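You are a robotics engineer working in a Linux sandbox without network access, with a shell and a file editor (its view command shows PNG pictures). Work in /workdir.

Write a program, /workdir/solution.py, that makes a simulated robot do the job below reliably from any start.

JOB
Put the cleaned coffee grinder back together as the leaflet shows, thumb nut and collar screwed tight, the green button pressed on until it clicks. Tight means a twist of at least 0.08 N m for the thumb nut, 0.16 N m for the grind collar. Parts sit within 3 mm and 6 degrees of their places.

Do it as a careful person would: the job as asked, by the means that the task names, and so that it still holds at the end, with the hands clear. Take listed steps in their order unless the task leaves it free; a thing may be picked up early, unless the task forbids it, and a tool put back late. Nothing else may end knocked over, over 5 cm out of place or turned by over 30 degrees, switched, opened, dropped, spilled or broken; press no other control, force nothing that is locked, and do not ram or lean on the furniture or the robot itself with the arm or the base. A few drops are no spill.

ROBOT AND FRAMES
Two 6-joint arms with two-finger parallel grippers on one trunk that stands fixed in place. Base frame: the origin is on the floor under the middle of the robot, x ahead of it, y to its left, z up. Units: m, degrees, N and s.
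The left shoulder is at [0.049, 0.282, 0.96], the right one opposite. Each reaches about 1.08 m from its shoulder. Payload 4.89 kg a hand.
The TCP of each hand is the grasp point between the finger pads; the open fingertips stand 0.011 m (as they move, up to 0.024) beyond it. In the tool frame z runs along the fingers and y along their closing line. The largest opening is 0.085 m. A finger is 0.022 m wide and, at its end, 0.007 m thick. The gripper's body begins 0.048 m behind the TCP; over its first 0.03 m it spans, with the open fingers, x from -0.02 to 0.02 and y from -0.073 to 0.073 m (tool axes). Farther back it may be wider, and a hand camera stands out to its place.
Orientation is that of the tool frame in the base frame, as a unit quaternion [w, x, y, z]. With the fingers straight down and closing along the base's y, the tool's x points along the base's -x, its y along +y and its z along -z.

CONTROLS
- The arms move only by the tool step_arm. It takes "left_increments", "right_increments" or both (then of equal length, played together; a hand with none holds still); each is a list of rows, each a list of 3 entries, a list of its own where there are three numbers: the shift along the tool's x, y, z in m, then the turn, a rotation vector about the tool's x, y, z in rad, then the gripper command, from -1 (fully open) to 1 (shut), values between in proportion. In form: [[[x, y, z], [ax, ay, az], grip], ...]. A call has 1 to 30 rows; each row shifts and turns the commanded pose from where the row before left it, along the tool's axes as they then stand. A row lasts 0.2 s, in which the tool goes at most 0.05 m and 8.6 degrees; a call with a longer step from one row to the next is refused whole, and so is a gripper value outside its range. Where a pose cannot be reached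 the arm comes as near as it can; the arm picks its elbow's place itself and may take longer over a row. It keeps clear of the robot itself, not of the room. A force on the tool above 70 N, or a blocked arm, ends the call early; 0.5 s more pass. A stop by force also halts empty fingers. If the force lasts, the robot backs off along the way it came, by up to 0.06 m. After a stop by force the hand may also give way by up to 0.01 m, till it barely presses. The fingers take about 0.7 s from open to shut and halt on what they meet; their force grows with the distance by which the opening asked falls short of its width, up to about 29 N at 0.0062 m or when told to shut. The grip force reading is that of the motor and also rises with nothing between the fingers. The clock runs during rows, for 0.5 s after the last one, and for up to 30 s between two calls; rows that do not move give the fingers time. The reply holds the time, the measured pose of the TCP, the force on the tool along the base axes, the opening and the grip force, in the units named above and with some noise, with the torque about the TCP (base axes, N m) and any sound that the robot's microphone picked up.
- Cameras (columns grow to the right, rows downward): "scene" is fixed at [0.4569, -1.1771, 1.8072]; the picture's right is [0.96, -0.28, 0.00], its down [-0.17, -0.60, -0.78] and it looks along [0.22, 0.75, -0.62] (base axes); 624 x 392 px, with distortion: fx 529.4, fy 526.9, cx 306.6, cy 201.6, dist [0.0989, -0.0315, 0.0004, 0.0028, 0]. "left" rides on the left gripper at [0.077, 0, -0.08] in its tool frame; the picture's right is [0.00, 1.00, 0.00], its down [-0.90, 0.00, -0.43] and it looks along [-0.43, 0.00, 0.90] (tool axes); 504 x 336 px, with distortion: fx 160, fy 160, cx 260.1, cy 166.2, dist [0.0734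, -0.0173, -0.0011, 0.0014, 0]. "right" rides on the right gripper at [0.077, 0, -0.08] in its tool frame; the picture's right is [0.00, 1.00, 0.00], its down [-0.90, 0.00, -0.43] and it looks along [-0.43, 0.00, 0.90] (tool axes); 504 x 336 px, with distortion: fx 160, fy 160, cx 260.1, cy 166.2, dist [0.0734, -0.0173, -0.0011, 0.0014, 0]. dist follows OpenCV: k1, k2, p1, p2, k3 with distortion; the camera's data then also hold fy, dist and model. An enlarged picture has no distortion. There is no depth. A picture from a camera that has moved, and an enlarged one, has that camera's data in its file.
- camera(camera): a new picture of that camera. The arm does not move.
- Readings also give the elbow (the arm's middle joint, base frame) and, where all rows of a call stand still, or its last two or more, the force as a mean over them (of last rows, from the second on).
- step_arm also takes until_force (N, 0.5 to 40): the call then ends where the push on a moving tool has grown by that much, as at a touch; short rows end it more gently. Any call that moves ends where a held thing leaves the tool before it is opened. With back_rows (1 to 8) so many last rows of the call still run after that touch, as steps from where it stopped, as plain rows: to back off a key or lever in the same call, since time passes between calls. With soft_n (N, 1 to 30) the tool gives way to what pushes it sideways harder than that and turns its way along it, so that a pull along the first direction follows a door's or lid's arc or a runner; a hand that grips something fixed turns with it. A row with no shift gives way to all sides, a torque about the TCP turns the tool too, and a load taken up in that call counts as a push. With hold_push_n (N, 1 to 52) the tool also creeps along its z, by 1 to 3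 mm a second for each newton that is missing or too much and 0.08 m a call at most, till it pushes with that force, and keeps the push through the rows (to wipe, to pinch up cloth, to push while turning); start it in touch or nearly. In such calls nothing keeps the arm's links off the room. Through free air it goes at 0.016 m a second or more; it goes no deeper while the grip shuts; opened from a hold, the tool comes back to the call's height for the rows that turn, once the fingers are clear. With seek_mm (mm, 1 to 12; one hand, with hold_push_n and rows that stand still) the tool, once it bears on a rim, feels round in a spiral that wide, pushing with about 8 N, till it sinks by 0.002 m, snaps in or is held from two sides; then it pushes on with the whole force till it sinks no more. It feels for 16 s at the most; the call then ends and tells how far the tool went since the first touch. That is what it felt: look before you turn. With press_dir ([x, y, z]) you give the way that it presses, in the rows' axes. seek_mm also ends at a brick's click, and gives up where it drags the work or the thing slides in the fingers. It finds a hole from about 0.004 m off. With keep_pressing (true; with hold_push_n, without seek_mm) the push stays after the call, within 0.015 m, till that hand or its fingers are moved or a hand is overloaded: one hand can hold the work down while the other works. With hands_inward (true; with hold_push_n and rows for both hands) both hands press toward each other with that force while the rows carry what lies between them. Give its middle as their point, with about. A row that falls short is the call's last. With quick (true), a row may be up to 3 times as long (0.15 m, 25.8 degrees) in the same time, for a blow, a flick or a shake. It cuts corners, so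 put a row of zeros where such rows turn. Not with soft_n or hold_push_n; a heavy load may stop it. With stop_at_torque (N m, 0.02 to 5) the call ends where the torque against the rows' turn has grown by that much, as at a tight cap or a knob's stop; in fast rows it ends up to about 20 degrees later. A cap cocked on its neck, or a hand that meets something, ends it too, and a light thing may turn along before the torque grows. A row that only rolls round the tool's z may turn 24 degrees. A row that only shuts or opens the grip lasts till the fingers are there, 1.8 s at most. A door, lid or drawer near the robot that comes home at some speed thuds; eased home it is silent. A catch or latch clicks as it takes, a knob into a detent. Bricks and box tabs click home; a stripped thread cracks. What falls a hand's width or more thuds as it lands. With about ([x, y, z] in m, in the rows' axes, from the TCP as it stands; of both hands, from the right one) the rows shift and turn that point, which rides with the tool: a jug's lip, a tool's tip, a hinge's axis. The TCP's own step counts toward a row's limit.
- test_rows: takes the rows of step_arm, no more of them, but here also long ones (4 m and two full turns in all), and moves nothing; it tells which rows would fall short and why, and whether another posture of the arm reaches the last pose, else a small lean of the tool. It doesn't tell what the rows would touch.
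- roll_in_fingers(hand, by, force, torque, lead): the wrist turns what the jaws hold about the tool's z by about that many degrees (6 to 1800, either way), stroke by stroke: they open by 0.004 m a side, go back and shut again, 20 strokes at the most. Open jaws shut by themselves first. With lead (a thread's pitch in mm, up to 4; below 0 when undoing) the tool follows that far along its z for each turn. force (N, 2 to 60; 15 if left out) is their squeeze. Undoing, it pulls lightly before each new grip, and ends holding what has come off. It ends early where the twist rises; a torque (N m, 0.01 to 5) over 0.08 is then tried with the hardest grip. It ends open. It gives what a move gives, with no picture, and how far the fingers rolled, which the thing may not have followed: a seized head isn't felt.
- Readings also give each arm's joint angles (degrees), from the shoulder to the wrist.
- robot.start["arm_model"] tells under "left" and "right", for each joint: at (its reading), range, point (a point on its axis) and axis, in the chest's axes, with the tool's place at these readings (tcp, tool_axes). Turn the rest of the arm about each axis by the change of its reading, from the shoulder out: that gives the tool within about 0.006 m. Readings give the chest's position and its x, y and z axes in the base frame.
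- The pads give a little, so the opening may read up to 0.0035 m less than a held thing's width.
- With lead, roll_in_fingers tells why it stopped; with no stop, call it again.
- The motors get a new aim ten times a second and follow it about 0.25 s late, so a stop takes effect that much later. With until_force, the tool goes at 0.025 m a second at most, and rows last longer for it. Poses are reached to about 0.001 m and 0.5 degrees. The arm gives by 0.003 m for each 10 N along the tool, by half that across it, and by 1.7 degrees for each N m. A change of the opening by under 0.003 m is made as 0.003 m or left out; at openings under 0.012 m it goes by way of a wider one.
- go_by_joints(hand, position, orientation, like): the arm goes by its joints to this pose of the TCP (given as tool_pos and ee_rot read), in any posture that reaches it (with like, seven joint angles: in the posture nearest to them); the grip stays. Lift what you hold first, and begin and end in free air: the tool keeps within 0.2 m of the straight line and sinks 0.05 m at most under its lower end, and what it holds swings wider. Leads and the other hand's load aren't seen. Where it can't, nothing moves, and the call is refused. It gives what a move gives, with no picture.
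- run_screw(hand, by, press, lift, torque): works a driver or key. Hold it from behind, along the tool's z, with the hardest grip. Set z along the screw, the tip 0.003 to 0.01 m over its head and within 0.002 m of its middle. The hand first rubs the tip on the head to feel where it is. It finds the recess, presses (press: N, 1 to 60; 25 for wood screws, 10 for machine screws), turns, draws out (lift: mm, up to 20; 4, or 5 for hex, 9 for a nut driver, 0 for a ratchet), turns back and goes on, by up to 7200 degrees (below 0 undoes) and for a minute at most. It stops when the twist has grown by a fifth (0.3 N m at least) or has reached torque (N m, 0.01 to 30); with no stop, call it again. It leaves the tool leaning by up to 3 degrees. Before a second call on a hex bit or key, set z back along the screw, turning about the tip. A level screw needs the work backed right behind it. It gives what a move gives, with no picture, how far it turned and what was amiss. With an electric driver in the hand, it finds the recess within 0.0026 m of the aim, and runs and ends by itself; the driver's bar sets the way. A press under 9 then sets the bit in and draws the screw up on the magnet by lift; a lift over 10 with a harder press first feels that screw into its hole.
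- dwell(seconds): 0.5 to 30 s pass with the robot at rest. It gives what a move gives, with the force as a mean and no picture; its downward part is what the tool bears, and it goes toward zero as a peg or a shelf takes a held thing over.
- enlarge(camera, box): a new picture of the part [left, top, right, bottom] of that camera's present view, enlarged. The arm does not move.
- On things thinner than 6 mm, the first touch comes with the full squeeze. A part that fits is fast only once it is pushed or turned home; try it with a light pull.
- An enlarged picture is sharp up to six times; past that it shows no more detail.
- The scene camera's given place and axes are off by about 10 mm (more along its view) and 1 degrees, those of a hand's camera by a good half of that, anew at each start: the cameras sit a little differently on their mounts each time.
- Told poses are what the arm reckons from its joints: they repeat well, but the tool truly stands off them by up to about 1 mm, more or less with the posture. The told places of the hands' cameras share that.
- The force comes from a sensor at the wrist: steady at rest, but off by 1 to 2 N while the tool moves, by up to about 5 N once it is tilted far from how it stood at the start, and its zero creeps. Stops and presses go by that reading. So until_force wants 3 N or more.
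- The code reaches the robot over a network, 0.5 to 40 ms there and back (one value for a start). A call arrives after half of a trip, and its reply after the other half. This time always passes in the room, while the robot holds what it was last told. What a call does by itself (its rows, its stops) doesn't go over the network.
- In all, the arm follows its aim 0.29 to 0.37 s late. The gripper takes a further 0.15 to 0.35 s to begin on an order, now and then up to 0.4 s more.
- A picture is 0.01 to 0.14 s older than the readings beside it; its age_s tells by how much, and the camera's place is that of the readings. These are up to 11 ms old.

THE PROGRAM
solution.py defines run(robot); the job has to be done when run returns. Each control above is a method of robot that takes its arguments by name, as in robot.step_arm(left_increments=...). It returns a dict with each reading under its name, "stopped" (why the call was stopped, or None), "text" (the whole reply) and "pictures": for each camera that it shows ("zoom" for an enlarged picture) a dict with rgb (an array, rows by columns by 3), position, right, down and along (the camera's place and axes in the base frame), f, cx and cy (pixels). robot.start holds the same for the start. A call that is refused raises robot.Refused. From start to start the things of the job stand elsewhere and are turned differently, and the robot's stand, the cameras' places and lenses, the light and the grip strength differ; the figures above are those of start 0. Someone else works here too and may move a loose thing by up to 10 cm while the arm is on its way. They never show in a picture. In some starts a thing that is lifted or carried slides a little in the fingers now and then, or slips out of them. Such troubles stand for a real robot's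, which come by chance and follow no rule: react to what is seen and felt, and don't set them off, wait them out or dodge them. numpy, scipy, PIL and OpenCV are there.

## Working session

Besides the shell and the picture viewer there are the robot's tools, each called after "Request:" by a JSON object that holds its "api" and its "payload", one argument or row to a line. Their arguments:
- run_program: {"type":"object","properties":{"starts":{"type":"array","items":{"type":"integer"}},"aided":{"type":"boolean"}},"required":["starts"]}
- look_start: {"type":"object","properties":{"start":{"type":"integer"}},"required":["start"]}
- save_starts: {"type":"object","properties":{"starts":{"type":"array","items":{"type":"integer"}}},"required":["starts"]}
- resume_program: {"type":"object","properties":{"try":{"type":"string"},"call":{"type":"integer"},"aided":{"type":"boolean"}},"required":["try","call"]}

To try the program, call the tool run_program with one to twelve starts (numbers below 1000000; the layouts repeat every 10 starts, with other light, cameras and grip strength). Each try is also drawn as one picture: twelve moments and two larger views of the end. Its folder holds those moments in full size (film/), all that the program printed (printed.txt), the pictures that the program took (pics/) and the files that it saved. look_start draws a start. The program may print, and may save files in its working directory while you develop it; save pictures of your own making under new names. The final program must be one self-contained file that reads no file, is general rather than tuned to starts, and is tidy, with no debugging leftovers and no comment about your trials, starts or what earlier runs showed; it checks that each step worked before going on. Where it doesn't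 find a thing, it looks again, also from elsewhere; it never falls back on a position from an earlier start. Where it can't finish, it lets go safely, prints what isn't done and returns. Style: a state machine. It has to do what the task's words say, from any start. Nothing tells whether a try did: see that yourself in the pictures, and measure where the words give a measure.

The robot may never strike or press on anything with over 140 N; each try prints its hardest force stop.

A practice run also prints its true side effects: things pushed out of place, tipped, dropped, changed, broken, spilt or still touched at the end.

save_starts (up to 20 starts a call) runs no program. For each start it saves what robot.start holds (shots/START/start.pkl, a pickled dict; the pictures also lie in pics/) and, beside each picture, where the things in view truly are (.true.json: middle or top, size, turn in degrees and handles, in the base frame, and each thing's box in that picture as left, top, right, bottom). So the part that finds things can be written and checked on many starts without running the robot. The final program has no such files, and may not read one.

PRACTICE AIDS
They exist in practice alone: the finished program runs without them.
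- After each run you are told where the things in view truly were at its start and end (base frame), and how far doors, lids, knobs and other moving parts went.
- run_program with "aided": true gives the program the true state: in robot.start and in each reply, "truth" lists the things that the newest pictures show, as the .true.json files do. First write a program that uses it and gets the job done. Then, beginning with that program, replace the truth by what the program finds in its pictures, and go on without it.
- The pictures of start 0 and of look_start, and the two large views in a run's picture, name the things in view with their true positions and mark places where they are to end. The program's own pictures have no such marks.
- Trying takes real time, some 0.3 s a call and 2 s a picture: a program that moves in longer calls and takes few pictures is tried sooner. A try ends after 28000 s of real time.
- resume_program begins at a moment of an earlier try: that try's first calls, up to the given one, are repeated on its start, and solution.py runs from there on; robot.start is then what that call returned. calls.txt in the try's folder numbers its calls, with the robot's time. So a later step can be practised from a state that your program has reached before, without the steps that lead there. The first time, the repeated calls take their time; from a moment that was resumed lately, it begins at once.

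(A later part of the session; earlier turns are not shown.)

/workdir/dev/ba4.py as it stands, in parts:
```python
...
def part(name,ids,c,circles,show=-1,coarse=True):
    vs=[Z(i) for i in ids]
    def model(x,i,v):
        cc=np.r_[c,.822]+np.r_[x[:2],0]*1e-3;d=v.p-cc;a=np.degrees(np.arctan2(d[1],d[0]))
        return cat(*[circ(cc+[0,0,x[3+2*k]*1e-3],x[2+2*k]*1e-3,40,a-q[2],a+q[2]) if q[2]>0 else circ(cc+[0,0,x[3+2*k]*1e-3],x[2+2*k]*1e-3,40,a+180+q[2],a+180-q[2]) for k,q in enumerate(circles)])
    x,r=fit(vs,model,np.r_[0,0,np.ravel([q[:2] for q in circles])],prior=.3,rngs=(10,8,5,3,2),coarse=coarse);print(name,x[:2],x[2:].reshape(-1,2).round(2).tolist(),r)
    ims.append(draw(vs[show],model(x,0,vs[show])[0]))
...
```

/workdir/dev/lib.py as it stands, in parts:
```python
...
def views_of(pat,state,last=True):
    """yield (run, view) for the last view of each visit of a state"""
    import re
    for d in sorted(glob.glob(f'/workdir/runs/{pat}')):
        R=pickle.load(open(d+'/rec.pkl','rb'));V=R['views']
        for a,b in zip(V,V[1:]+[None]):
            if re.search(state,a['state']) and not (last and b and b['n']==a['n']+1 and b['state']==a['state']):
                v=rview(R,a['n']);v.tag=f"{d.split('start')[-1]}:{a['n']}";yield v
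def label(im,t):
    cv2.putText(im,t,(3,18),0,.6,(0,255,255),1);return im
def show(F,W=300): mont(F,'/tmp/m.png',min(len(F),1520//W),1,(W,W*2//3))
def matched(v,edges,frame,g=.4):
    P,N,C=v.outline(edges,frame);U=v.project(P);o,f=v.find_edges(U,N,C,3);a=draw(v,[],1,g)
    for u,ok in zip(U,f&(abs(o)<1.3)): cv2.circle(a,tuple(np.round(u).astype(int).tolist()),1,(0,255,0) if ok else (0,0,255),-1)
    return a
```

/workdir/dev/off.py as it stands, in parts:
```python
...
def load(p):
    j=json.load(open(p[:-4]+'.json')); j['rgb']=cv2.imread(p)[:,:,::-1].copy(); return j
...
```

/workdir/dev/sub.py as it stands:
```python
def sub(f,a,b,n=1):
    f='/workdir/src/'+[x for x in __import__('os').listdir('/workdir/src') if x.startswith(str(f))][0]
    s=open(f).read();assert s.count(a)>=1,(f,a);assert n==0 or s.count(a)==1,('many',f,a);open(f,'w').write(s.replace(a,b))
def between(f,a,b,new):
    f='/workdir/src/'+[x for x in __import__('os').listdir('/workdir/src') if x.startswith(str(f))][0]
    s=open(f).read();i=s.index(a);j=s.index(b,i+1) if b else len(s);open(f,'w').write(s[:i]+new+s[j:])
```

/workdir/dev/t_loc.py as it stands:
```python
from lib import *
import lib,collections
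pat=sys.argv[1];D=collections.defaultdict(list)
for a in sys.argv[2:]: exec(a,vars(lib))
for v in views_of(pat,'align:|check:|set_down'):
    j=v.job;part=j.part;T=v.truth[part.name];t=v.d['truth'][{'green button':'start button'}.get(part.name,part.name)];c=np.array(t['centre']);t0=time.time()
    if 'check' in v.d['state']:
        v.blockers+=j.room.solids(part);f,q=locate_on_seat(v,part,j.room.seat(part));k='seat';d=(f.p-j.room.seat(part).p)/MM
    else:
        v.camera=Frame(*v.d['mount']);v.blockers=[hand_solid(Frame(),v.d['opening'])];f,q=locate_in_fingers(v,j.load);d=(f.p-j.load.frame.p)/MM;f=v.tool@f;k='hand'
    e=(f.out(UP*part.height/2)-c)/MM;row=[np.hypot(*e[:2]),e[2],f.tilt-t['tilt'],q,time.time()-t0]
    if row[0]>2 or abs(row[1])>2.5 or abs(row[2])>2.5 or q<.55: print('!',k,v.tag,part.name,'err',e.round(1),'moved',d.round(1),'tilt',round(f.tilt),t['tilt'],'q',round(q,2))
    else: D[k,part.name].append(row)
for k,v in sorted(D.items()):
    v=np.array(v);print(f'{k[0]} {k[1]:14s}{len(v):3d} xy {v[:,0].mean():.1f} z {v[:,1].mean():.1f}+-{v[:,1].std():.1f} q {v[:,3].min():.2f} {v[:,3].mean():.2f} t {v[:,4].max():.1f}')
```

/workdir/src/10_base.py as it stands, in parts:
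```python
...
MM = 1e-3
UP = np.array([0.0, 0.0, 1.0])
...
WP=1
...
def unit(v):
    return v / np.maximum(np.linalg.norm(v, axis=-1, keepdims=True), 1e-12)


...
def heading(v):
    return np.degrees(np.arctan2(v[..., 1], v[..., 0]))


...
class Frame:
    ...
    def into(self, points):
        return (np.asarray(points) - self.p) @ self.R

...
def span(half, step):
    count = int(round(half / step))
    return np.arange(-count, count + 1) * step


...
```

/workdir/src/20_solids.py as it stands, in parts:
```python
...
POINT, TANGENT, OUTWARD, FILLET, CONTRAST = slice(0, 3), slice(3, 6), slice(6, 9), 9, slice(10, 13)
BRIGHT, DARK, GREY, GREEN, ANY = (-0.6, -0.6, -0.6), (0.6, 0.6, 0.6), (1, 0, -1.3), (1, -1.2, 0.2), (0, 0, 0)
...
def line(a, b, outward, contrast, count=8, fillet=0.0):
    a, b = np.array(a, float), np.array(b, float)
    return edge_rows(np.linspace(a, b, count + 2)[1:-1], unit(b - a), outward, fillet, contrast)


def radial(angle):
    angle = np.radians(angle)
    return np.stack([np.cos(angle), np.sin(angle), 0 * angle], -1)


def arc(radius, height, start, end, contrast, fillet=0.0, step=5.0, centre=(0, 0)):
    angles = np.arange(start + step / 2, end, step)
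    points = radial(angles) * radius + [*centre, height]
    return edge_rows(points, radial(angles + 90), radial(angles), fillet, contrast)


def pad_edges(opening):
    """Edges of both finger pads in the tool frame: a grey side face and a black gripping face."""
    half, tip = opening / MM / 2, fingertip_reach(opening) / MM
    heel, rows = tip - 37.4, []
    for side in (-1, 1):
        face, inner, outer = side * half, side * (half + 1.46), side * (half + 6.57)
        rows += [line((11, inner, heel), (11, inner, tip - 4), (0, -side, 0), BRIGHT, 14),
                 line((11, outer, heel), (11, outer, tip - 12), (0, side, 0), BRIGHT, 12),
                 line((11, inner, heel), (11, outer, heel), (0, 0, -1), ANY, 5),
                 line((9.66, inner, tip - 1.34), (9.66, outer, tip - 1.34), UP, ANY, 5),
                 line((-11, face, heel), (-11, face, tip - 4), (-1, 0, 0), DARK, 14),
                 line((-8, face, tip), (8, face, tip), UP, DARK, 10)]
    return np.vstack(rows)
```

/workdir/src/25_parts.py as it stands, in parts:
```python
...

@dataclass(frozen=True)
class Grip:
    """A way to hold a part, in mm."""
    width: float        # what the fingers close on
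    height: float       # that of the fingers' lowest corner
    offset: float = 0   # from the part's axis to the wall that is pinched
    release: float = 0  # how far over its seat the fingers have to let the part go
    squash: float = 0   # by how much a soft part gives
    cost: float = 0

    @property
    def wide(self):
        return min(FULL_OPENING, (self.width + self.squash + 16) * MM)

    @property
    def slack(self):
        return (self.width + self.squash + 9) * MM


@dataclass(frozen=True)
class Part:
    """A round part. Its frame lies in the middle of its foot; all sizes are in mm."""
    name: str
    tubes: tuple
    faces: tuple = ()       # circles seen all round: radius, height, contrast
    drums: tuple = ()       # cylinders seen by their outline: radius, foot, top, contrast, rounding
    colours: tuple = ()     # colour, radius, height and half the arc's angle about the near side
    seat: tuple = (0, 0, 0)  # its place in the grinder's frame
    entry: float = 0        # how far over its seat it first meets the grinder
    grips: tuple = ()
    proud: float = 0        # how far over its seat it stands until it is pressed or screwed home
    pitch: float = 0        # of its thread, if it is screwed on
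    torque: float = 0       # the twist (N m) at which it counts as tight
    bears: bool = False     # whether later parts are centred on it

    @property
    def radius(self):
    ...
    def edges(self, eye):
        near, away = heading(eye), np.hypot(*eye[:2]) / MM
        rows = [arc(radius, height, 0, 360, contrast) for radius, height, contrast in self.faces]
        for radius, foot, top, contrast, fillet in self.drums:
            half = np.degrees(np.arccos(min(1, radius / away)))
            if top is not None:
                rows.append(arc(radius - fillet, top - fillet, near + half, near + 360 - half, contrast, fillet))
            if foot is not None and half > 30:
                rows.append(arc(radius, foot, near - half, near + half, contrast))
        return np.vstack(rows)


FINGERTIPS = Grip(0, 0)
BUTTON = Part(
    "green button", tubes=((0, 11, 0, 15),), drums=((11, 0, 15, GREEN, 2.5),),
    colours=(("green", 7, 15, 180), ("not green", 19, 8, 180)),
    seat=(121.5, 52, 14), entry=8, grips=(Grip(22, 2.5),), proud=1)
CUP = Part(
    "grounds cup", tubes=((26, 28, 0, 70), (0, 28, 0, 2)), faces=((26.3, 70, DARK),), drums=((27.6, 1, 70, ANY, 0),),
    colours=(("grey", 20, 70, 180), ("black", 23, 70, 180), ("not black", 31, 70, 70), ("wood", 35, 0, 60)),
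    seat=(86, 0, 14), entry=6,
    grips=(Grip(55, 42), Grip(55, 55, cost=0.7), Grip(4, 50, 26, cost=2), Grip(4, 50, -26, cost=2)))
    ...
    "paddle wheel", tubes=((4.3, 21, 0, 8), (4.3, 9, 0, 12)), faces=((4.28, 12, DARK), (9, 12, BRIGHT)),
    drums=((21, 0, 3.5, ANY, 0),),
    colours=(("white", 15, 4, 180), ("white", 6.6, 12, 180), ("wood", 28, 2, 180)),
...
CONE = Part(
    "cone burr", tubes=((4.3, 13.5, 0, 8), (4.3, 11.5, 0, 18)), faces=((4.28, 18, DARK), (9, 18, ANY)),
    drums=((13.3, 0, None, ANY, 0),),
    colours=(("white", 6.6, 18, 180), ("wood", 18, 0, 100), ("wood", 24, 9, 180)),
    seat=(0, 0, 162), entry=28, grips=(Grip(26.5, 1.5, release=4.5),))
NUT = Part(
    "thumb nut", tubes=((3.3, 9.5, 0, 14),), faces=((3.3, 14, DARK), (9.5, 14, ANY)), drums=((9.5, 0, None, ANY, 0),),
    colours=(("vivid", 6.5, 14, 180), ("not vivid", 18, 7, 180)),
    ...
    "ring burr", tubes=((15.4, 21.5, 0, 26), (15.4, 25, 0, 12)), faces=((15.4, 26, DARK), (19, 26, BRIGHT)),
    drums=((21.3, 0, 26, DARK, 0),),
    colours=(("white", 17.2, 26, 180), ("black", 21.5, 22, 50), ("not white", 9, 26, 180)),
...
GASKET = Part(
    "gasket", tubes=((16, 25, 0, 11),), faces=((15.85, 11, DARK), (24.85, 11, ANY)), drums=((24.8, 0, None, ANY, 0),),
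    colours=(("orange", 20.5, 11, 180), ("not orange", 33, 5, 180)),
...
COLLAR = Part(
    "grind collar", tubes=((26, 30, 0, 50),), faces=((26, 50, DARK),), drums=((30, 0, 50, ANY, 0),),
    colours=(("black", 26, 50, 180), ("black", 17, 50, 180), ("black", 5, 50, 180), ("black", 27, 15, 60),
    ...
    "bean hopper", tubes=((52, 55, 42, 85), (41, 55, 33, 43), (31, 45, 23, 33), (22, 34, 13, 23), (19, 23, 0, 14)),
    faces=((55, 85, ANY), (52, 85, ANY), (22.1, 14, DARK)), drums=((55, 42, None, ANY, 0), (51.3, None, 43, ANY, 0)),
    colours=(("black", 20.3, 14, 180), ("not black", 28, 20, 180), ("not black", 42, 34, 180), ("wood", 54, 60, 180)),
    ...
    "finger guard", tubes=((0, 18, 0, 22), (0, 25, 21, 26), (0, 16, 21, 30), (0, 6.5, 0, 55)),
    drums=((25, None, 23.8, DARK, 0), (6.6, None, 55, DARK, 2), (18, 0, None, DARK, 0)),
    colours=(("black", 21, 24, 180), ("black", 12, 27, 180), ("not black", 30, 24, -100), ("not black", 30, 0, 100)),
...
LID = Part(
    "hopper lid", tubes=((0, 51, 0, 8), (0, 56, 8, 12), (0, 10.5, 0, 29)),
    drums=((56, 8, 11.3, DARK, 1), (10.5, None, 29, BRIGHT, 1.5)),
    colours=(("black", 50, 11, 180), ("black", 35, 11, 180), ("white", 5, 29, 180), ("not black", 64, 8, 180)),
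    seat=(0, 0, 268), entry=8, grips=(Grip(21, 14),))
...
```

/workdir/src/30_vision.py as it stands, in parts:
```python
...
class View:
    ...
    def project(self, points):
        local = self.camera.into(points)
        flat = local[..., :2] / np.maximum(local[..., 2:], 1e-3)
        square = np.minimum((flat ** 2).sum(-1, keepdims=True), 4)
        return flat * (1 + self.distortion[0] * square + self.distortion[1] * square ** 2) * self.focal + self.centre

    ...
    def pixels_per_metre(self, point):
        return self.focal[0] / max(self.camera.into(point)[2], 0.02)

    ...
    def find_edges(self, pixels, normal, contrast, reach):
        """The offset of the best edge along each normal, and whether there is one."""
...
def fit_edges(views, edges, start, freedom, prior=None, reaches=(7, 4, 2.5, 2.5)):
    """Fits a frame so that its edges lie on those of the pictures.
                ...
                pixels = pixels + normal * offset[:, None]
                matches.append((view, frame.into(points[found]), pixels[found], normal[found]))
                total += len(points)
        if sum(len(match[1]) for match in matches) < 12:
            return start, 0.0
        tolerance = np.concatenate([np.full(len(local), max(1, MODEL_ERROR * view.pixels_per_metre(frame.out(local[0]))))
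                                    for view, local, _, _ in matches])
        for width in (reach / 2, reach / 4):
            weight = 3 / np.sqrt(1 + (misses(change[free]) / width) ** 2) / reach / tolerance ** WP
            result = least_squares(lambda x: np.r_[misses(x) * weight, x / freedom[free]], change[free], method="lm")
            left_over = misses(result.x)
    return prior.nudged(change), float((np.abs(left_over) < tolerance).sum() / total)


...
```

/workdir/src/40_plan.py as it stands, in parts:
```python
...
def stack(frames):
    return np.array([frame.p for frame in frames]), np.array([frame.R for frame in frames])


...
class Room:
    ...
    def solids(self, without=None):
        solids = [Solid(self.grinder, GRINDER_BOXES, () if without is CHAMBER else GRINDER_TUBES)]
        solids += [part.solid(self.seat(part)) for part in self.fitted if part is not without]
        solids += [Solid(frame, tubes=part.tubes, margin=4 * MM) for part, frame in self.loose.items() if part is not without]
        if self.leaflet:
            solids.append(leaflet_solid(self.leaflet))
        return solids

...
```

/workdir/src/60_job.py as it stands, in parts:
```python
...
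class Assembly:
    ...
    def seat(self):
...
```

View /tmp/m.png

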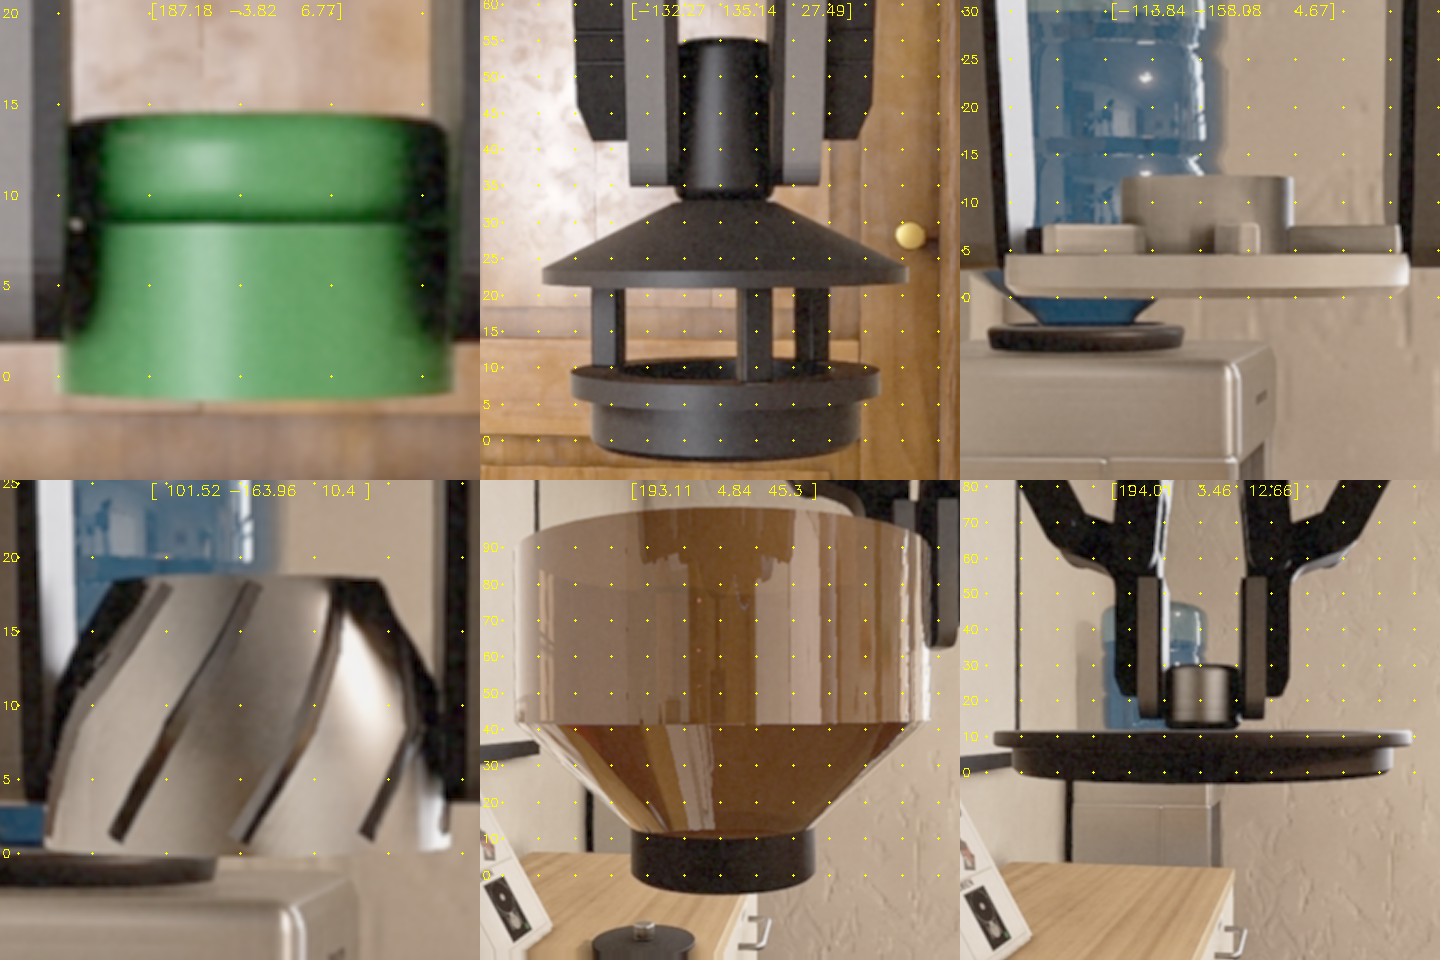

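```bash
cd /workdir/dev; cat t_find.py; python3 t_loc.py '019*' > /tmp/before.txt 2>&1 &
cd /workdir/dev; sleep 3; python3 - <<'E'
from sub import *
sub(20,'''def pad_edges(opening):''','''@dataclass(frozen=True)
class Body:
    """A convex body of revolution: its contrast and its profile (radius, height in mm) from the foot up."""
    contrast: tuple
    profile: tuple

    @property
    def faces(self):
        """The normals (outward, upward) of its foot, its flanks and its top, and their distances from the origin."""
        corners = np.array(self.profile, float)
        normals = np.vstack([(0, -1), unit(np.diff(corners, axis=0)[:, ::-1] * (1, -1)), (0, 1)])
        return normals, (normals * np.vstack([corners[0], corners])).sum(1)

    def contains(self, points):
        normals, levels = self.faces
        section = np.stack([np.hypot(points[..., 0], points[..., 1]), points[..., 2]], -1) / MM
        return (section @ normals.T < levels + 0.5).all(-1)

    def outline(self, eye):
        (normals, levels), near, away, height = self.faces, heading(eye), np.hypot(*eye[:2]) / MM, eye[2] / MM
        cosines = (levels - normals[:, 1] * height) / np.maximum(normals[:, 0] * away, 1e-6)
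        halves = np.degrees(np.arccos(np.clip(cosines, -1, 1)))
        rows = []
        for side, (i, (radius, z)) in itertools.product((-1, 1), enumerate(self.profile)):
            rim = arc(radius, z, *sorted(near + side * halves[i:i + 2]), self.contrast)
            rim[:, OUTWARD] = rim[:, OUTWARD] * normals[i:i + 2, 0].sum() + UP * normals[i:i + 2, 1].sum()
            rows.append(rim)
            if 0 < halves[i] < 180:
                plane = np.array([radial(near + side * halves[i]), UP])
                a, b = self.profile[i - 1:i + 1] @ plane
                length = np.linalg.norm(np.cross(b - a, unit(eye / MM - a)))
                rows.append(line(a, b, normals[i] @ plane, self.contrast, int(10 * length / radius)))
        return np.vstack(rows)


def pad_edges(opening):''')
sub(25,'''    drums: tuple = ()       # cylinders seen by their outline: radius, foot, top, contrast, rounding''','''    bodies: tuple = ()      # what makes up its outline''')
sub(25,"# circles seen all round: radius","# circles seen from above: radius")
between(25,"        near, away = heading(eye), np.hypot","FINGERTIPS =",'''        rows = [arc(radius, height, 0, 360, contrast) for radius, height, contrast in self.faces]
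        for body in self.bodies:
            outline = body.outline(eye)
            for other in self.bodies:
                if other is not body and other.contrast == body.contrast:
                    points = outline[:, None, POINT]
                    outline = outline[~other.contains(points + unit(eye - points) * span(0.06, 2 * MM)[:, None]).any(1)]
            rows.append(outline)
        return np.vstack(rows)


def drum(contrast, radius, foot, top, rounding=0.0):
    shoulder = ((radius - 0.3 * rounding, top - 0.3 * rounding), (radius - rounding, top)) if rounding else ()
    return Body(contrast, ((radius, foot), (radius, top - rounding), *shoulder))


''')
sub(25,"drums=((11, 0, 15, GREEN, 2.5),)","bodies=(drum(GREEN, 10.8, 0, 15, 2),)")
sub(25,"drums=((27.6, 1, 70, ANY, 0),)","bodies=(drum(ANY, 27.6, 1, 70),)")
sub(25,"drums=((21, 0, 3.5, ANY, 0),)","bodies=(drum(ANY, 21, 0, 3.5),)")
sub(25,"drums=((13.3, 0, None, ANY, 0),)","bodies=(Body(ANY, ((13.3, 0), (12.3, 9), (9, 18))),)")
sub(25,"drums=((9.5, 0, None, ANY, 0),)","bodies=(drum(ANY, 9.5, 0, 14),)")
sub(25,"drums=((21.3, 0, 26, DARK, 0),)","bodies=(drum(DARK, 21.3, 0, 26),)")
sub(25,"faces=((15.85, 11, DARK), (24.85, 11, ANY)), drums=((24.8, 0, None, ANY, 0),)","faces=((15.85, 11, ANY), (24.85, 11, ANY)), bodies=(drum(ANY, 24.8, 0, 11),)")
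sub(25,"faces=((26, 50, DARK),), drums=((30, 0, 50, ANY, 0),)","faces=((26, 50, ANY),), bodies=(drum(ANY, 30, 0, 50),)")
sub(25,"drums=((55, 42, None, ANY, 0), (51.3, None, 43, ANY, 0))","bodies=(Body(ANY, ((23, 14), (55, 42), (55, 85))),)")
sub(25,"drums=((25, None, 23.8, DARK, 0), (6.6, None, 55, DARK, 2), (18, 0, None, DARK, 0)),","bodies=(drum(DARK, 18.4, 0, 7), drum(DARK, 21, 7, 10), Body(DARK, ((25, 22), (25, 24), (7, 33))),\n            drum(DARK, 6.8, 33, 55, 1.5)),")
sub(25,"drums=((56, 8, 11.3, DARK, 1), (10.5, None, 29, BRIGHT, 1.5))","bodies=(drum(DARK, 50.5, 0, 7), drum(DARK, 56, 7.5, 11.3, 1), drum(BRIGHT, 10.5, 13, 29, 1.5))")
sub(10,"WP=1\n","");sub(30," / tolerance ** WP"," / tolerance")
E
python3 t_loc.py '019*' > /tmp/after.txt 2>&1; wait; cat /tmp/before.txt; echo; cat /tmp/after.txt
```

```text
from lib import *
S_={p.name:[[],[]] for p in LEAFLET_ORDER}
for s in range(10):
    V,tr,S=survey(s,('tile','full','body'));t=time.time()
    near=spot_red_housing([View(p,told_camera(p)) for p in S['pictures'].values()],.822)
    G,q=find_grinder([v for v in V if v.tag=='body'],near);t1=time.time()
    for v in V: v.blockers.append(Solid(G,GRINDER_BOXES,GRINDER_TUBES))
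    full=[v for v in V if v.tag=='full'];L=find_leaflet(full,G);t2=time.time()
    for v in V: v.blockers.append(leaflet_solid(L))
    W=find_wall(full,G);t3=time.time()
    print(s,(near-tr['body'].p)[:2]/MM,(G.p-tr['body'].p)/MM,round(wrap(G.yaw-tr['body'].yaw),1),round(q,2),'leaf',tr['leaflet'].into(L.p)[:2]/MM,round(wrap(L.yaw-tr['leaflet'].yaw),1),'wall',W.p[:2],round(W.yaw),W.into(tr['leaflet'].p)[:1],np.diff([t,t1,t2,t3]))
    places=grid(np.arange(.45,1.15,.002),G.p[1]+span(.75,.002),[.822])
    for k,p in zip(NAMES,LEAFLET_ORDER):
        good=[0];bad=[0]
        for v in V:
            if v.tag=='tile':
                for sc,f in sightings(v,p,places,.002): (good if np.linalg.norm(f.p-tr[k].p)<.005 else bad if np.linalg.norm(f.p-tr[k].p)>.03 else []).append(sc)
        S_[p.name][0].append(max(good));S_[p.name][1].append(max(bad))
print(time.time()-t3)
for k,v in S_.items(): print(k,np.array(v[0]),np.array(v[1]))
! hand 21:33 green button err [-0.8  0.7  1.9] moved [ 0.8 -0.2 -1.5] tilt 0 7 q 0.93
! hand 21:37 green button err [0.3 1.6 3.4] moved [ 0.8 -0.2 -1.5] tilt 0 11 q 0.85
! hand 21:46 green button err [0.3 0.9 4.6] moved [ 0.3 -0.1 -1.1] tilt 0 11 q 0.62
! hand 21:76 grounds cup err [-2.4  2.1 -0.3] moved [0. 0. 0.] tilt 0 5 q 0.83
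! seat 21:84 grounds cup err [27.5  1.2 -2.9] moved [-0.4 -0.3 -1.9] tilt 0 0 q 0.2
! hand 22:33 green button err [ 0.1 -0.6  1.7] moved [ 0.6 -0.3 -1.4] tilt 0 7 q 0.98
! hand 22:38 green button err [ 0.4 -1.3  3.4] moved [ 1.3  0.2 -2.2] tilt 0 10 q 0.93
! hand 22:42 green button err [-0.  -0.9  2.9] moved [ 0.   0.  -0.1] tilt 0 6 q 0.95
! hand 22:78 grounds cup err [-1.   0.8 -0.4] moved [ 0. -0. -0.] tilt 0 3 q 0.85
! seat 22:86 grounds cup err [ 2.1 -2.7  1.5] moved [-5.6 -3.7  1.9] tilt 7 0 q 0.64
! hand 23:33 green button err [-0.6  0.3  0.9] moved [ 0.6 -0.3 -1.3] tilt 0 6 q 0.87
! seat 23:321 finger guard err [-0.7  0.9 -1.5] moved [ 0.5  0.3 -1.9] tilt 0 0 q 0.54
! hand 24:33 green button err [0.6 1.1 0.5] moved [ 0.8 -0.2 -1.4] tilt 0 4 q 0.91
! hand 24:225 ring burr err [ 1.5  1.7 -0.9] moved [ 0.2  0.  -0.3] tilt 0 1 q 0.87
! hand 24:334 finger guard err [ 2.1 -0.4  3.6] moved [ 2.7 -0.6 -3.4] tilt 0 1 q 0.63
! hand 27:267 gasket err [ 0.   0.2 -0.1] moved [-0.  -1.2  0.4] tilt 0 0 q 0.53
! hand 27:271 gasket err [-0.1 -0.4  0.2] moved [-0.2 -0.6  0.2] tilt 1 16 q 0.61
! hand 27:286 grind collar err [-5.9  6.3 13. ] moved [ 15.2  -0.2 -12.1] tilt 39 0 q 0.82
! hand 29:59 green button err [-0.3 -1.  -2.6] moved [-0.5 -0.2  3.4] tilt 13 6 q 0.96
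! hand 29:63 green button err [-0.3 -1.4 -0.4] moved [-0.6 -0.   0.6] tilt 0 10 q 0.81
! seat 29:108 grounds cup err [1.  3.9 6.2] moved [3.1 6.7 6.3] tilt 6 0 q 0.87
hand bean hopper     3 xy 0.8 z -0.6+-0.3 q 0.73 0.79 t 0.5
hand cone burr       5 xy 0.8 z 0.2+-0.3 q 0.68 0.88 t 0.4
hand finger guard    1 xy 0.5 z 0.0+-0.0 q 0.58 0.58 t 0.2
hand gasket          2 xy 0.4 z -0.1+-0.1 q 0.65 0.76 t 0.3
hand green button   11 xy 0.4 z 0.4+-0.5 q 0.80 0.94 t 0.2
hand grind collar    2 xy 0.9 z -0.4+-0.0 q 0.64 0.66 t 0.3
hand grounds cup     9 xy 0.5 z 0.0+-0.4 q 0.67 0.81 t 0.4
hand hopper lid      2 xy 0.7 z -1.0+-0.3 q 0.84 0.87 t 0.2
hand paddle wheel    7 xy 0.8 z -0.0+-0.3 q 0.76 0.87 t 0.5
hand ring burr       3 xy 0.6 z 0.3+-0.3 q 0.74 0.83 t 0.5
hand thumb nut       4 xy 0.9 z 0.9+-0.2 q 0.80 0.92 t 0.4
seat bean hopper     2 xy 1.1 z -0.1+-0.1 q 0.88 0.89 t 0.0
seat cone burr       5 xy 0.8 z 0.5+-0.5 q 0.80 0.90 t 0.5
seat finger guard    1 xy 1.3 z -0.8+-0.0 q 0.59 0.59 t 0.4
seat gasket          3 xy 0.8 z 0.9+-0.3 q 0.90 0.94 t 0.5
seat green button   10 xy 0.8 z -0.1+-0.4 q 0.72 0.85 t 0.3
seat grind collar    2 xy 1.1 z -0.5+-0.1 q 0.64 0.67 t 0.5
seat grounds cup     5 xy 0.9 z 1.0+-0.7 q 0.70 0.74 t 0.4
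seat hopper lid      2 xy 1.0 z -0.9+-0.0 q 0.93 0.94 t 0.0
seat paddle wheel    6 xy 1.0 z 1.1+-0.4 q 0.87 0.93 t 0.0
seat ring burr       4 xy 1.0 z -0.1+-0.2 q 0.78 0.81 t 0.7
seat thumb nut       4 xy 0.7 z 0.1+-0.2 q 0.94 0.96 t 0.0

! hand 21:33 green button err [-0.5  1.1  2.6] moved [ 1.3 -0.1 -2. ] tilt 0 7 q 0.64
! hand 21:37 green button err [0.6 1.6 2.6] moved [ 0.7  0.  -0.7] tilt 0 11 q 0.57
! hand 21:46 green button err [0.5 1.  4. ] moved [ 0.3  0.  -0.6] tilt 0 11 q 0.6
! hand 21:76 grounds cup err [-2.4  2.1 -0.3] moved [0. 0. 0.] tilt 0 5 q 0.83
! seat 21:84 grounds cup err [27.5  1.2 -2.9] moved [-0.4 -0.3 -1.9] tilt 0 0 q 0.2
! hand 22:33 green button err [0.6 0.1 3.7] moved [ 2.  -0.2 -3.1] tilt 0 7 q 0.85
! hand 22:38 green button err [-0.5 -0.2  0.1] moved [0.9 0.2 0.8] tilt 16 10 q 0.93
! hand 22:42 green button err [ 0.4 -1.3  4.4] moved [ 1.  -0.  -1.3] tilt 0 6 q 0.92
! hand 22:78 grounds cup err [-1.   0.8 -0.4] moved [ 0. -0. -0.] tilt 0 3 q 0.85
! seat 22:86 grounds cup err [ 1.2 -2.9  1.1] moved [-7.6 -4.2  1.5] tilt 6 0 q 0.64
! hand 23:33 green button err [-0.2  0.4  0.6] moved [ 0.7 -0.  -0.9] tilt 0 6 q 0.72
! hand 24:225 ring burr err [ 1.5  1.7 -0.9] moved [ 0.1  0.  -0.3] tilt 0 1 q 0.85
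! hand 27:267 gasket err [ 0.1 -0.1 -0.8] moved [-0.3 -1.1  1.1] tilt 0 0 q 0.51
! hand 27:271 gasket err [-0.  -0.5  0.2] moved [-0.1 -0.6  0.2] tilt 1 16 q 0.75
! hand 29:59 green button err [-0.9 -1.5 -6.5] moved [-1.5 -0.3  6.7] tilt 28 6 q 0.97
! hand 29:63 green button err [-0.2 -1.5  0.7] moved [ 0.   0.  -0.2] tilt 0 10 q 0.78
! seat 29:76 green button err [ 0.  -0.9  1.8] moved [-1.  -0.9  2.8] tilt 9 0 q 0.94
hand bean hopper     3 xy 0.8 z -0.6+-0.3 q 0.80 0.84 t 0.5
hand cone burr       5 xy 0.7 z 0.3+-0.4 q 0.67 0.81 t 0.6
hand finger guard    2 xy 1.0 z -0.5+-0.1 q 0.89 0.95 t 0.0
hand gasket          2 xy 0.5 z -0.3+-0.2 q 0.81 0.84 t 0.5
hand green button   12 xy 0.7 z 1.5+-0.5 q 0.76 0.90 t 0.2
hand grind collar    3 xy 0.6 z -0.0+-0.4 q 0.76 0.84 t 0.4
hand grounds cup     9 xy 0.5 z 0.1+-0.4 q 0.62 0.78 t 0.4
hand hopper lid      2 xy 0.8 z -0.9+-0.4 q 0.61 0.62 t 0.3
hand paddle wheel    7 xy 0.7 z -0.0+-0.3 q 0.74 0.87 t 0.5
hand ring burr       3 xy 0.6 z 0.3+-0.3 q 0.73 0.82 t 0.5
hand thumb nut       4 xy 0.9 z 0.9+-0.3 q 0.84 0.93 t 0.5
seat bean hopper     2 xy 1.1 z -0.0+-0.1 q 0.91 0.92 t 0.0
seat cone burr       5 xy 0.8 z 0.7+-0.6 q 0.73 0.81 t 0.6
seat finger guard    2 xy 1.0 z -0.4+-0.6 q 0.65 0.68 t 0.4
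seat gasket          3 xy 0.8 z 0.9+-0.3 q 0.92 0.96 t 0.6
seat green button    9 xy 0.8 z 1.3+-0.4 q 0.70 0.84 t 0.3
seat grind collar    2 xy 0.9 z -0.3+-0.1 q 0.80 0.84 t 0.5
seat grounds cup     6 xy 0.9 z 0.8+-0.8 q 0.67 0.70 t 0.5
seat hopper lid      2 xy 1.0 z -0.8+-0.1 q 0.69 0.69 t 0.5
seat paddle wheel    6 xy 1.0 z 1.1+-0.5 q 0.86 0.92 t 0.5
seat ring burr       4 xy 1.0 z -0.1+-0.2 q 0.77 0.80 t 0.7
seat thumb nut       4 xy 0.7 z 0.2+-0.2 q 0.94 0.96 t 0.0
```

```bash
cd /workdir; dev/py <<'E'
F={}
for v in views_of('019_start2[34]','approach:|align:|check:'):
    j=v.job;part=j.part;st=v.d['state'].split(':')[0]
    if part not in (BUTTON,LID,CONE,CUP) : continue
    if st=='check': v.blockers+=j.room.solids(part);f=j.room.seat(part)
    elif st=='approach': f=j.room.loose[part]
    else: f=v.tool@j.load.frame
    f,q=fit_edges([v],part.edges,f,(3,3,0,0,0,0),reaches=(12,7,4,3,3))
    k=(part.name,st if st!='check' else st+v.tag[:2])
    if k not in F: F[k]=label(matched(v,part.edges,f,.6),f'{v.tag} {st} {q:.2f}')
show([F[k] for k in sorted(F)],380)
E
```

```text
(no output)
```

View /tmp/m.png

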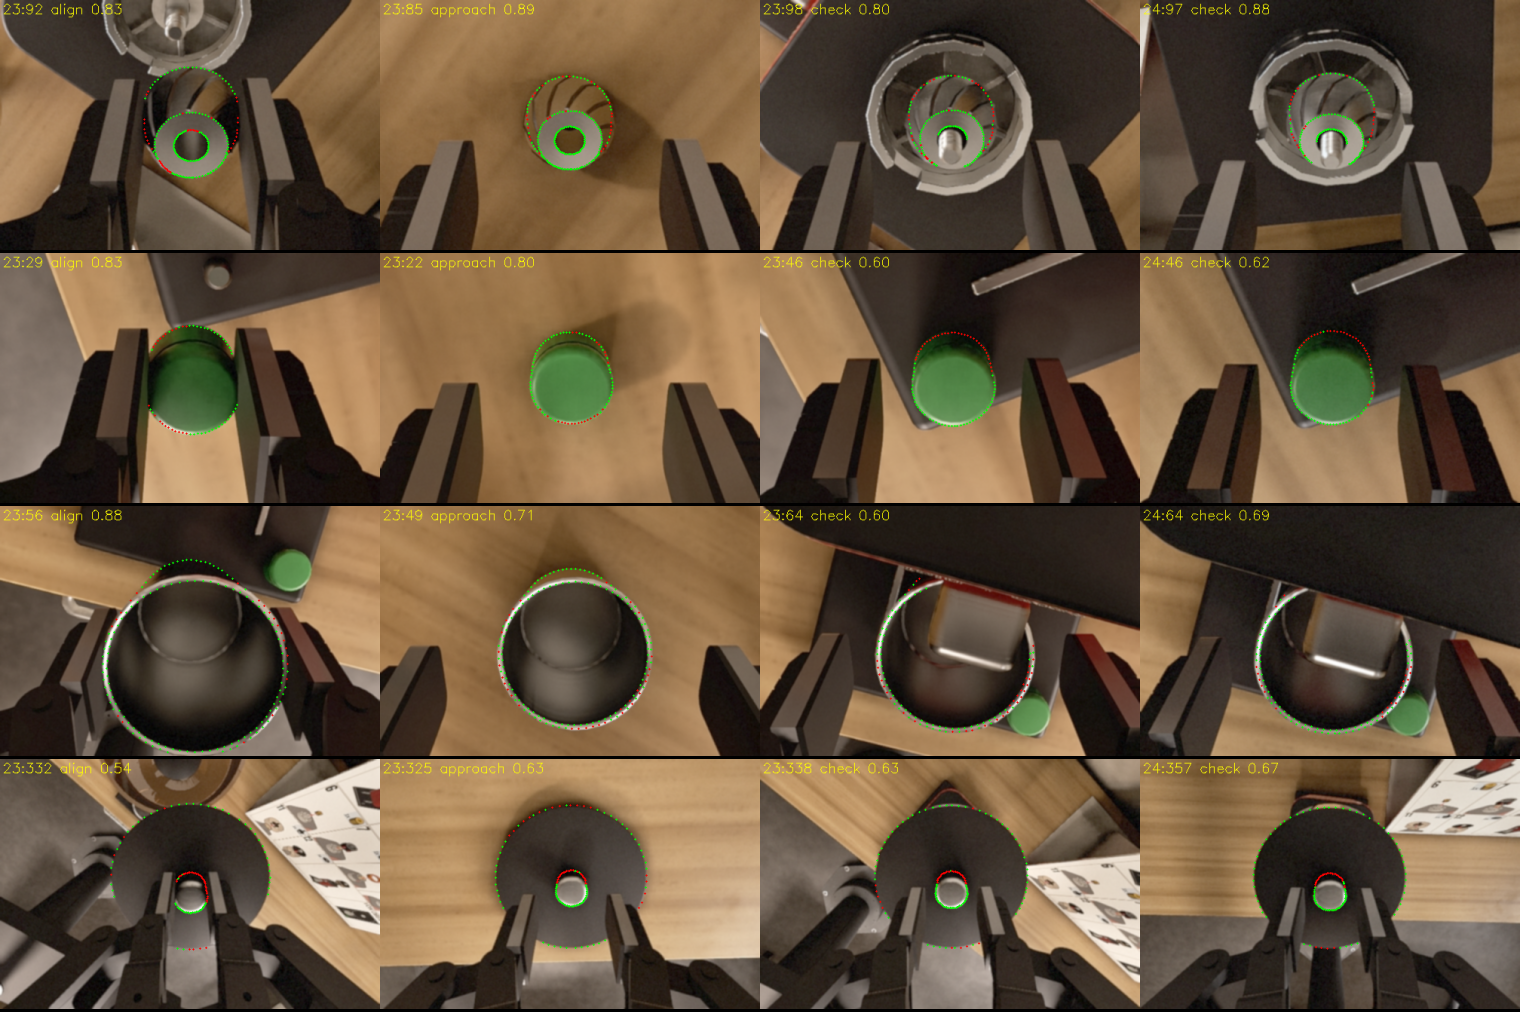

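```bash
cd /workdir/dev; python3 - <<'E'
from sub import *
sub(25,"drum(GREEN, 10.8, 0, 15, 2)","drum(GREEN, 11, 0, 15, 2.5)")
sub(25,"drum(BRIGHT, 10.5, 13, 29, 1.5)","drum(BRIGHT, 10.5, 27, 29, 1.5)")
sub(25,"((13.3, 0), (12.3, 9), (9, 18))","((13.3, 0), (11.9, 9), (9, 18))")
E
./py <<'E'
# mean signed residual (mm) per model circle at approach views, true height
import collections
D=collections.defaultdict(list)
for pat in ('019*','020*'):
  for v in views_of(pat,'approach:'):
    j=v.job;part=j.part
    if part not in j.room.loose: continue
    T=v.truth[part.name];f,q=fit_edges([v],part.edges,Frame(np.r_[T.p[:2],j.room.counter]),(3,3,0,0,0,0),reaches=(12,7,4,3,3))
    D[part.name,'q',0].append(q)
    P,N,C=v.outline(part.edges,f);o,ok=v.find_edges(v.project(P),N,C,4);L=f.into(P)/MM
    for l,a,k,p in zip(L,o,ok,P):
        if k: D[part.name,round(float(np.hypot(*l[:2])),1),round(float(l[2]),1)].append(a/v.pixels_per_metre(p)/MM)
for k,x in sorted(D.items(),key=str):
    if len(x)>60 or k[1]=='q': print(k,len(x),np.percentile(x,(0 if k[1]=='q' else 16,50,84)))
E
```

```text
('bean hopper', 'q', 0) 3 [0.92 0.96 0.96]
('bean hopper', 22.1, 14.0) 216 [-0.21 -0.05  0.1 ]
('bean hopper', 52.0, 85.0) 160 [-0.25 -0.05  0.13]
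('bean hopper', 55.0, 42.0) 66 [-0.44  0.08  0.33]
('bean hopper', 55.0, 85.0) 254 [-0.18  0.03  0.21]
('cone burr', 'q', 0) 7 [0.77 0.87 0.9 ]
('cone burr', 11.9, 9.0) 82 [-0.23  0.32  0.76]
('cone burr', 13.3, 0.0) 291 [-0.32  0.15  0.32]
('cone burr', 4.3, 18.0) 504 [0.01 0.04 0.07]
('cone burr', 9.0, 18.0) 630 [-0.01  0.05  0.18]
('finger guard', 'q', 0) 3 [0.94 0.95 0.98]
('finger guard', 25.0, 22.0) 66 [-0.18 -0.05  0.09]
('finger guard', 25.0, 24.0) 123 [-0.12 -0.01  0.06]
('gasket', 'q', 0) 4 [0.94 0.97 0.98]
('gasket', 15.8, 11.0) 164 [0.01 0.06 0.11]
('gasket', 15.9, 11.0) 124 [0.02 0.07 0.12]
('gasket', 24.8, 0.0) 76 [-0.52 -0.03  0.15]
('gasket', 24.8, 11.0) 403 [-0.02  0.11  0.19]
('gasket', 24.9, 11.0) 95 [-0.04  0.1   0.19]
('green button', 'q', 0) 11 [0.86 0.96 0.98]
('green button', 10.2, 14.2) 67 [0.04 0.14 0.18]
('green button', 10.3, 14.2) 71 [0.03 0.11 0.17]
('green button', 11.0, 0.0) 332 [0.   0.13 0.22]
('green button', 11.0, 12.5) 306 [-0.06  0.02  0.13]
('grind collar', 'q', 0) 4 [0.87 0.91 0.92]
('grind collar', 26.0, 50.0) 281 [-0.18 -0.06  0.03]
('grind collar', 30.0, 0.0) 80 [-0.61 -0.12  0.15]
('grind collar', 30.0, 50.0) 208 [-0.15 -0.07  0.02]
('grounds cup', 'q', 0) 21 [0.   0.72 0.82]
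('grounds cup', 26.3, 70.0) 1185 [-0.18  0.04  0.36]
('grounds cup', 27.6, 1.0) 215 [-0.26  0.17  0.36]
('grounds cup', 27.6, 70.0) 971 [-0.89  0.15  0.56]
('hopper lid', 'q', 0) 3 [0.84 0.87 0.9 ]
('hopper lid', 10.5, 27.0) 96 [-0.16  0.02  0.18]
('hopper lid', 10.5, 27.5) 70 [-0.05  0.13  0.25]
('hopper lid', 56.0, 10.3) 79 [-0.51 -0.21 -0.  ]
('paddle wheel', 'q', 0) 8 [0.79 0.91 0.94]
('paddle wheel', 21.0, 0.0) 212 [-0.4  -0.13  0.02]
('paddle wheel', 21.0, 3.5) 363 [0.07 0.16 0.26]
('paddle wheel', 4.3, 12.0) 576 [-0.07 -0.01  0.04]
('paddle wheel', 9.0, 12.0) 564 [-0.03  0.07  0.2 ]
('ring burr', 'q', 0) 10 [0.93 0.97 0.98]
('ring burr', 15.4, 26.0) 718 [-0.01  0.03  0.07]
('ring burr', 19.0, 26.0) 720 [-0.03  0.04  0.13]
('ring burr', 21.3, 0.0) 219 [-0.31  0.02  0.14]
('ring burr', 21.3, 26.0) 495 [0.03 0.09 0.15]
('thumb nut', 'q', 0) 10 [0.79 0.96 0.99]
('thumb nut', 3.3, 14.0) 720 [-0.38 -0.13  0.05]
('thumb nut', 9.5, 0.0) 300 [-0.07  0.11  0.38]
('thumb nut', 9.5, 14.0) 1140 [-0.15  0.04  0.24]
```

```bash
cd /workdir/dev; cat moves.py; python3 moves.py $(ls ../runs | grep -E '^0(0[6-9]|1|20)') 2>&1 | cut -c1-220 | tail -40
```

```text
from lib import *
for run in sys.argv[1:]:
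    R=rec(run);last={}
    for e in R['log']:
        r=e['reply']
        if 'left_tool_pos' in r: P=[np.array(r[h+'_tool_pos']) for h in('left','right')]
        for t in r.get('truth') or []:
            c=np.array(t['centre']);n=t['name']
            if n in last and np.linalg.norm(c-last[n][0])>.004 and not (n.split()[-1] in e['state'] and not e['state'].startswith(('approach','plan'))) and last[n][0][2]<.93:
                print(run,n,last[n][1],'->',e['n'],e['state'],(c-last[n][0])/MM,'tilt',t.get('tilt'),'yaw',t.get('yaw',0)-last[n][2],'tcp dist',[round(np.linalg.norm(p-last[n][0]),2) for p in P])
            last[n]=(c,e['n'],t.get('yaw',0))
014_start9 grinder body 35 -> 36  [5. 6. 3.] tilt 8 yaw 0.0 tcp dist [np.float64(0.63), np.float64(0.09)]
014_start9 grinder body 36 -> 37  [-15.   1.   0.] tilt 8 yaw -8.0 tcp dist [np.float64(0.63), np.float64(0.1)]
014_start9 grinder body 37 -> 38  [-14.   7.  -6.] tilt 5 yaw -9.0 tcp dist [np.float64(0.62), np.float64(0.1)]
014_start9 grinder body 38 -> 39  [-13.   1.   0.] tilt 5 yaw -7.0 tcp dist [np.float64(0.61), np.float64(0.1)]
014_start9 grinder body 39 -> 40  [-6. -4. -5.] tilt 0 yaw 0.0 tcp dist [np.float64(0.61), np.float64(0.09)]
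015_start19 grinder body 24 -> 25 make_room: [-53.  33.  10.] tilt 6 yaw -24.0 tcp dist [np.float64(0.67), np.float64(0.14)]
015_start19 grinder body 25 -> 26 make_room: [ 1. -9. -8.] tilt 1 yaw 0.0 tcp dist [np.float64(0.61), np.float64(0.08)]
016_start19 cone burr 124 -> 125 approach:cone burr [65.  3.  0.] tilt 0 yaw 2.0 tcp dist [np.float64(0.06), np.float64(1.08)]
016_start19 cone burr 125 -> 126 approach:cone burr [6. 0. 0.] tilt 0 yaw 1.0 tcp dist [np.float64(0.09), np.float64(1.1)]
016_start19 cone burr 126 -> 127 approach:cone burr [15.  1.  0.] tilt 0 yaw 0.0 tcp dist [np.float64(0.09), np.float64(1.1)]
016_start19 cone burr 127 -> 128 approach:cone burr [11.  1.  0.] tilt 0 yaw 1.0 tcp dist [np.float64(0.1), np.float64(1.1)]
017_start19 gasket 270 -> 271  [ 0.  0. 30.] tilt 0 yaw 0.0 tcp dist [np.float64(0.05), np.float64(0.96)]
017_start19 gasket 272 -> 273  [ 0.  0. 30.] tilt 0 yaw 0.0 tcp dist [np.float64(0.05), np.float64(0.94)]
017_start19 gasket 273 -> 274  [  0.   0. -29.] tilt 0 yaw 0.0 tcp dist [np.float64(0.01), np.float64(0.93)]
017_start19 gasket 274 -> 275  [  0.   0. -30.] tilt 0 yaw 0.0 tcp dist [np.float64(0.01), np.float64(0.94)]
017_start19 gasket 279 -> 280  [ 0.  0. 28.] tilt 0 yaw 0.0 tcp dist [np.float64(0.05), np.float64(0.96)]
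017_start19 gasket 281 -> 282  [ 0.  0. 30.] tilt 0 yaw 0.0 tcp dist [np.float64(0.05), np.float64(0.94)]
017_start19 gasket 282 -> 283  [  0.   0. -30.] tilt 0 yaw 0.0 tcp dist [np.float64(0.01), np.float64(0.93)]
017_start19 gasket 283 -> 284  [  0.   0. -28.] tilt 0 yaw 0.0 tcp dist [np.float64(0.01), np.float64(0.94)]
017_start19 gasket 288 -> 289  [ 0.  0. 29.] tilt 1 yaw 0.0 tcp dist [np.float64(0.05), np.float64(0.96)]
017_start19 gasket 290 -> 291  [-1.  0. 30.] tilt 1 yaw 0.0 tcp dist [np.float64(0.05), np.float64(0.94)]
017_start19 gasket 291 -> 292  [  1.   0. -29.] tilt 1 yaw 0.0 tcp dist [np.float64(0.01), np.float64(0.93)]
017_start19 gasket 292 -> 293  [  0.   0. -29.] tilt 0 yaw -1.0 tcp dist [np.float64(0.01), np.float64(0.94)]
017_start19 gasket 297 -> 298  [-1.  0. 28.] tilt 0 yaw 0.0 tcp dist [np.float64(0.05), np.float64(0.96)]
017_start19 gasket 299 -> 300  [ 0.  0. 29.] tilt 0 yaw 0.0 tcp dist [np.float64(0.05), np.float64(0.94)]
017_start19 gasket 300 -> 301  [  1.   0. -29.] tilt 0 yaw 0.0 tcp dist [np.float64(0.01), np.float64(0.93)]
017_start19 gasket 301 -> 302  [  0.   1. -28.] tilt 1 yaw 0.0 tcp dist [np.float64(0.01), np.float64(0.94)]
017_start19 gasket 306 -> 307  [ 0.  0. 28.] tilt 0 yaw 0.0 tcp dist [np.float64(0.05), np.float64(0.96)]
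017_start19 gasket 308 -> 309  [ 0.  0. 29.] tilt 0 yaw 0.0 tcp dist [np.float64(0.05), np.float64(0.95)]
017_start19 gasket 309 -> 310  [  0.   0. -29.] tilt 0 yaw 0.0 tcp dist [np.float64(0.01), np.float64(0.94)]
017_start19 gasket 310 -> 311  [  1.   0. -28.] tilt 0 yaw 1.0 tcp dist [np.float64(0.01), np.float64(0.95)]
018_start19 gasket 271 -> 272  [ -1.  -1. 203.] tilt 0 yaw 0.0 tcp dist [np.float64(0.22), np.float64(0.96)]
019_start21 grinder body 101 -> 102 search:paddle wheel [-62.  92.   0.] tilt 0 yaw 37.0 tcp dist [np.float64(0.25), np.float64(0.61)]
019_start21 grounds cup 101 -> 102 search:paddle wheel [-69.  46.   0.] tilt 0 yaw 45.0 tcp dist [np.float64(0.27), np.float64(0.6)]
019_start21 start button 101 -> 102 search:paddle wheel [-17.  52.   0.] tilt 0 yaw 38.0 tcp dist [np.float64(0.32), np.float64(0.58)]
019_start26 grinder body 24 -> 25 make_room: [-18.  17.   4.] tilt 4 yaw 2.0 tcp dist [np.float64(0.1), np.float64(0.71)]
019_start26 grinder body 25 -> 26 make_room: [ 3. -6. -4.] tilt 0 yaw 0.0 tcp dist [np.float64(0.09), np.float64(0.71)]
019_start29 grinder body 24 -> 25 make_room: [-52.  34.   8.] tilt 4 yaw -24.0 tcp dist [np.float64(0.67), np.float64(0.14)]
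019_start29 grinder body 25 -> 26 make_room: [ 1. -7. -8.] tilt 0 yaw 1.0 tcp dist [np.float64(0.61), np.float64(0.08)]
019_start29 finger guard 126 -> 127 approach:cone burr [84. 48.  0.] tilt 0 yaw 0.0 tcp dist [np.float64(0.15), np.float64(0.99)]
```

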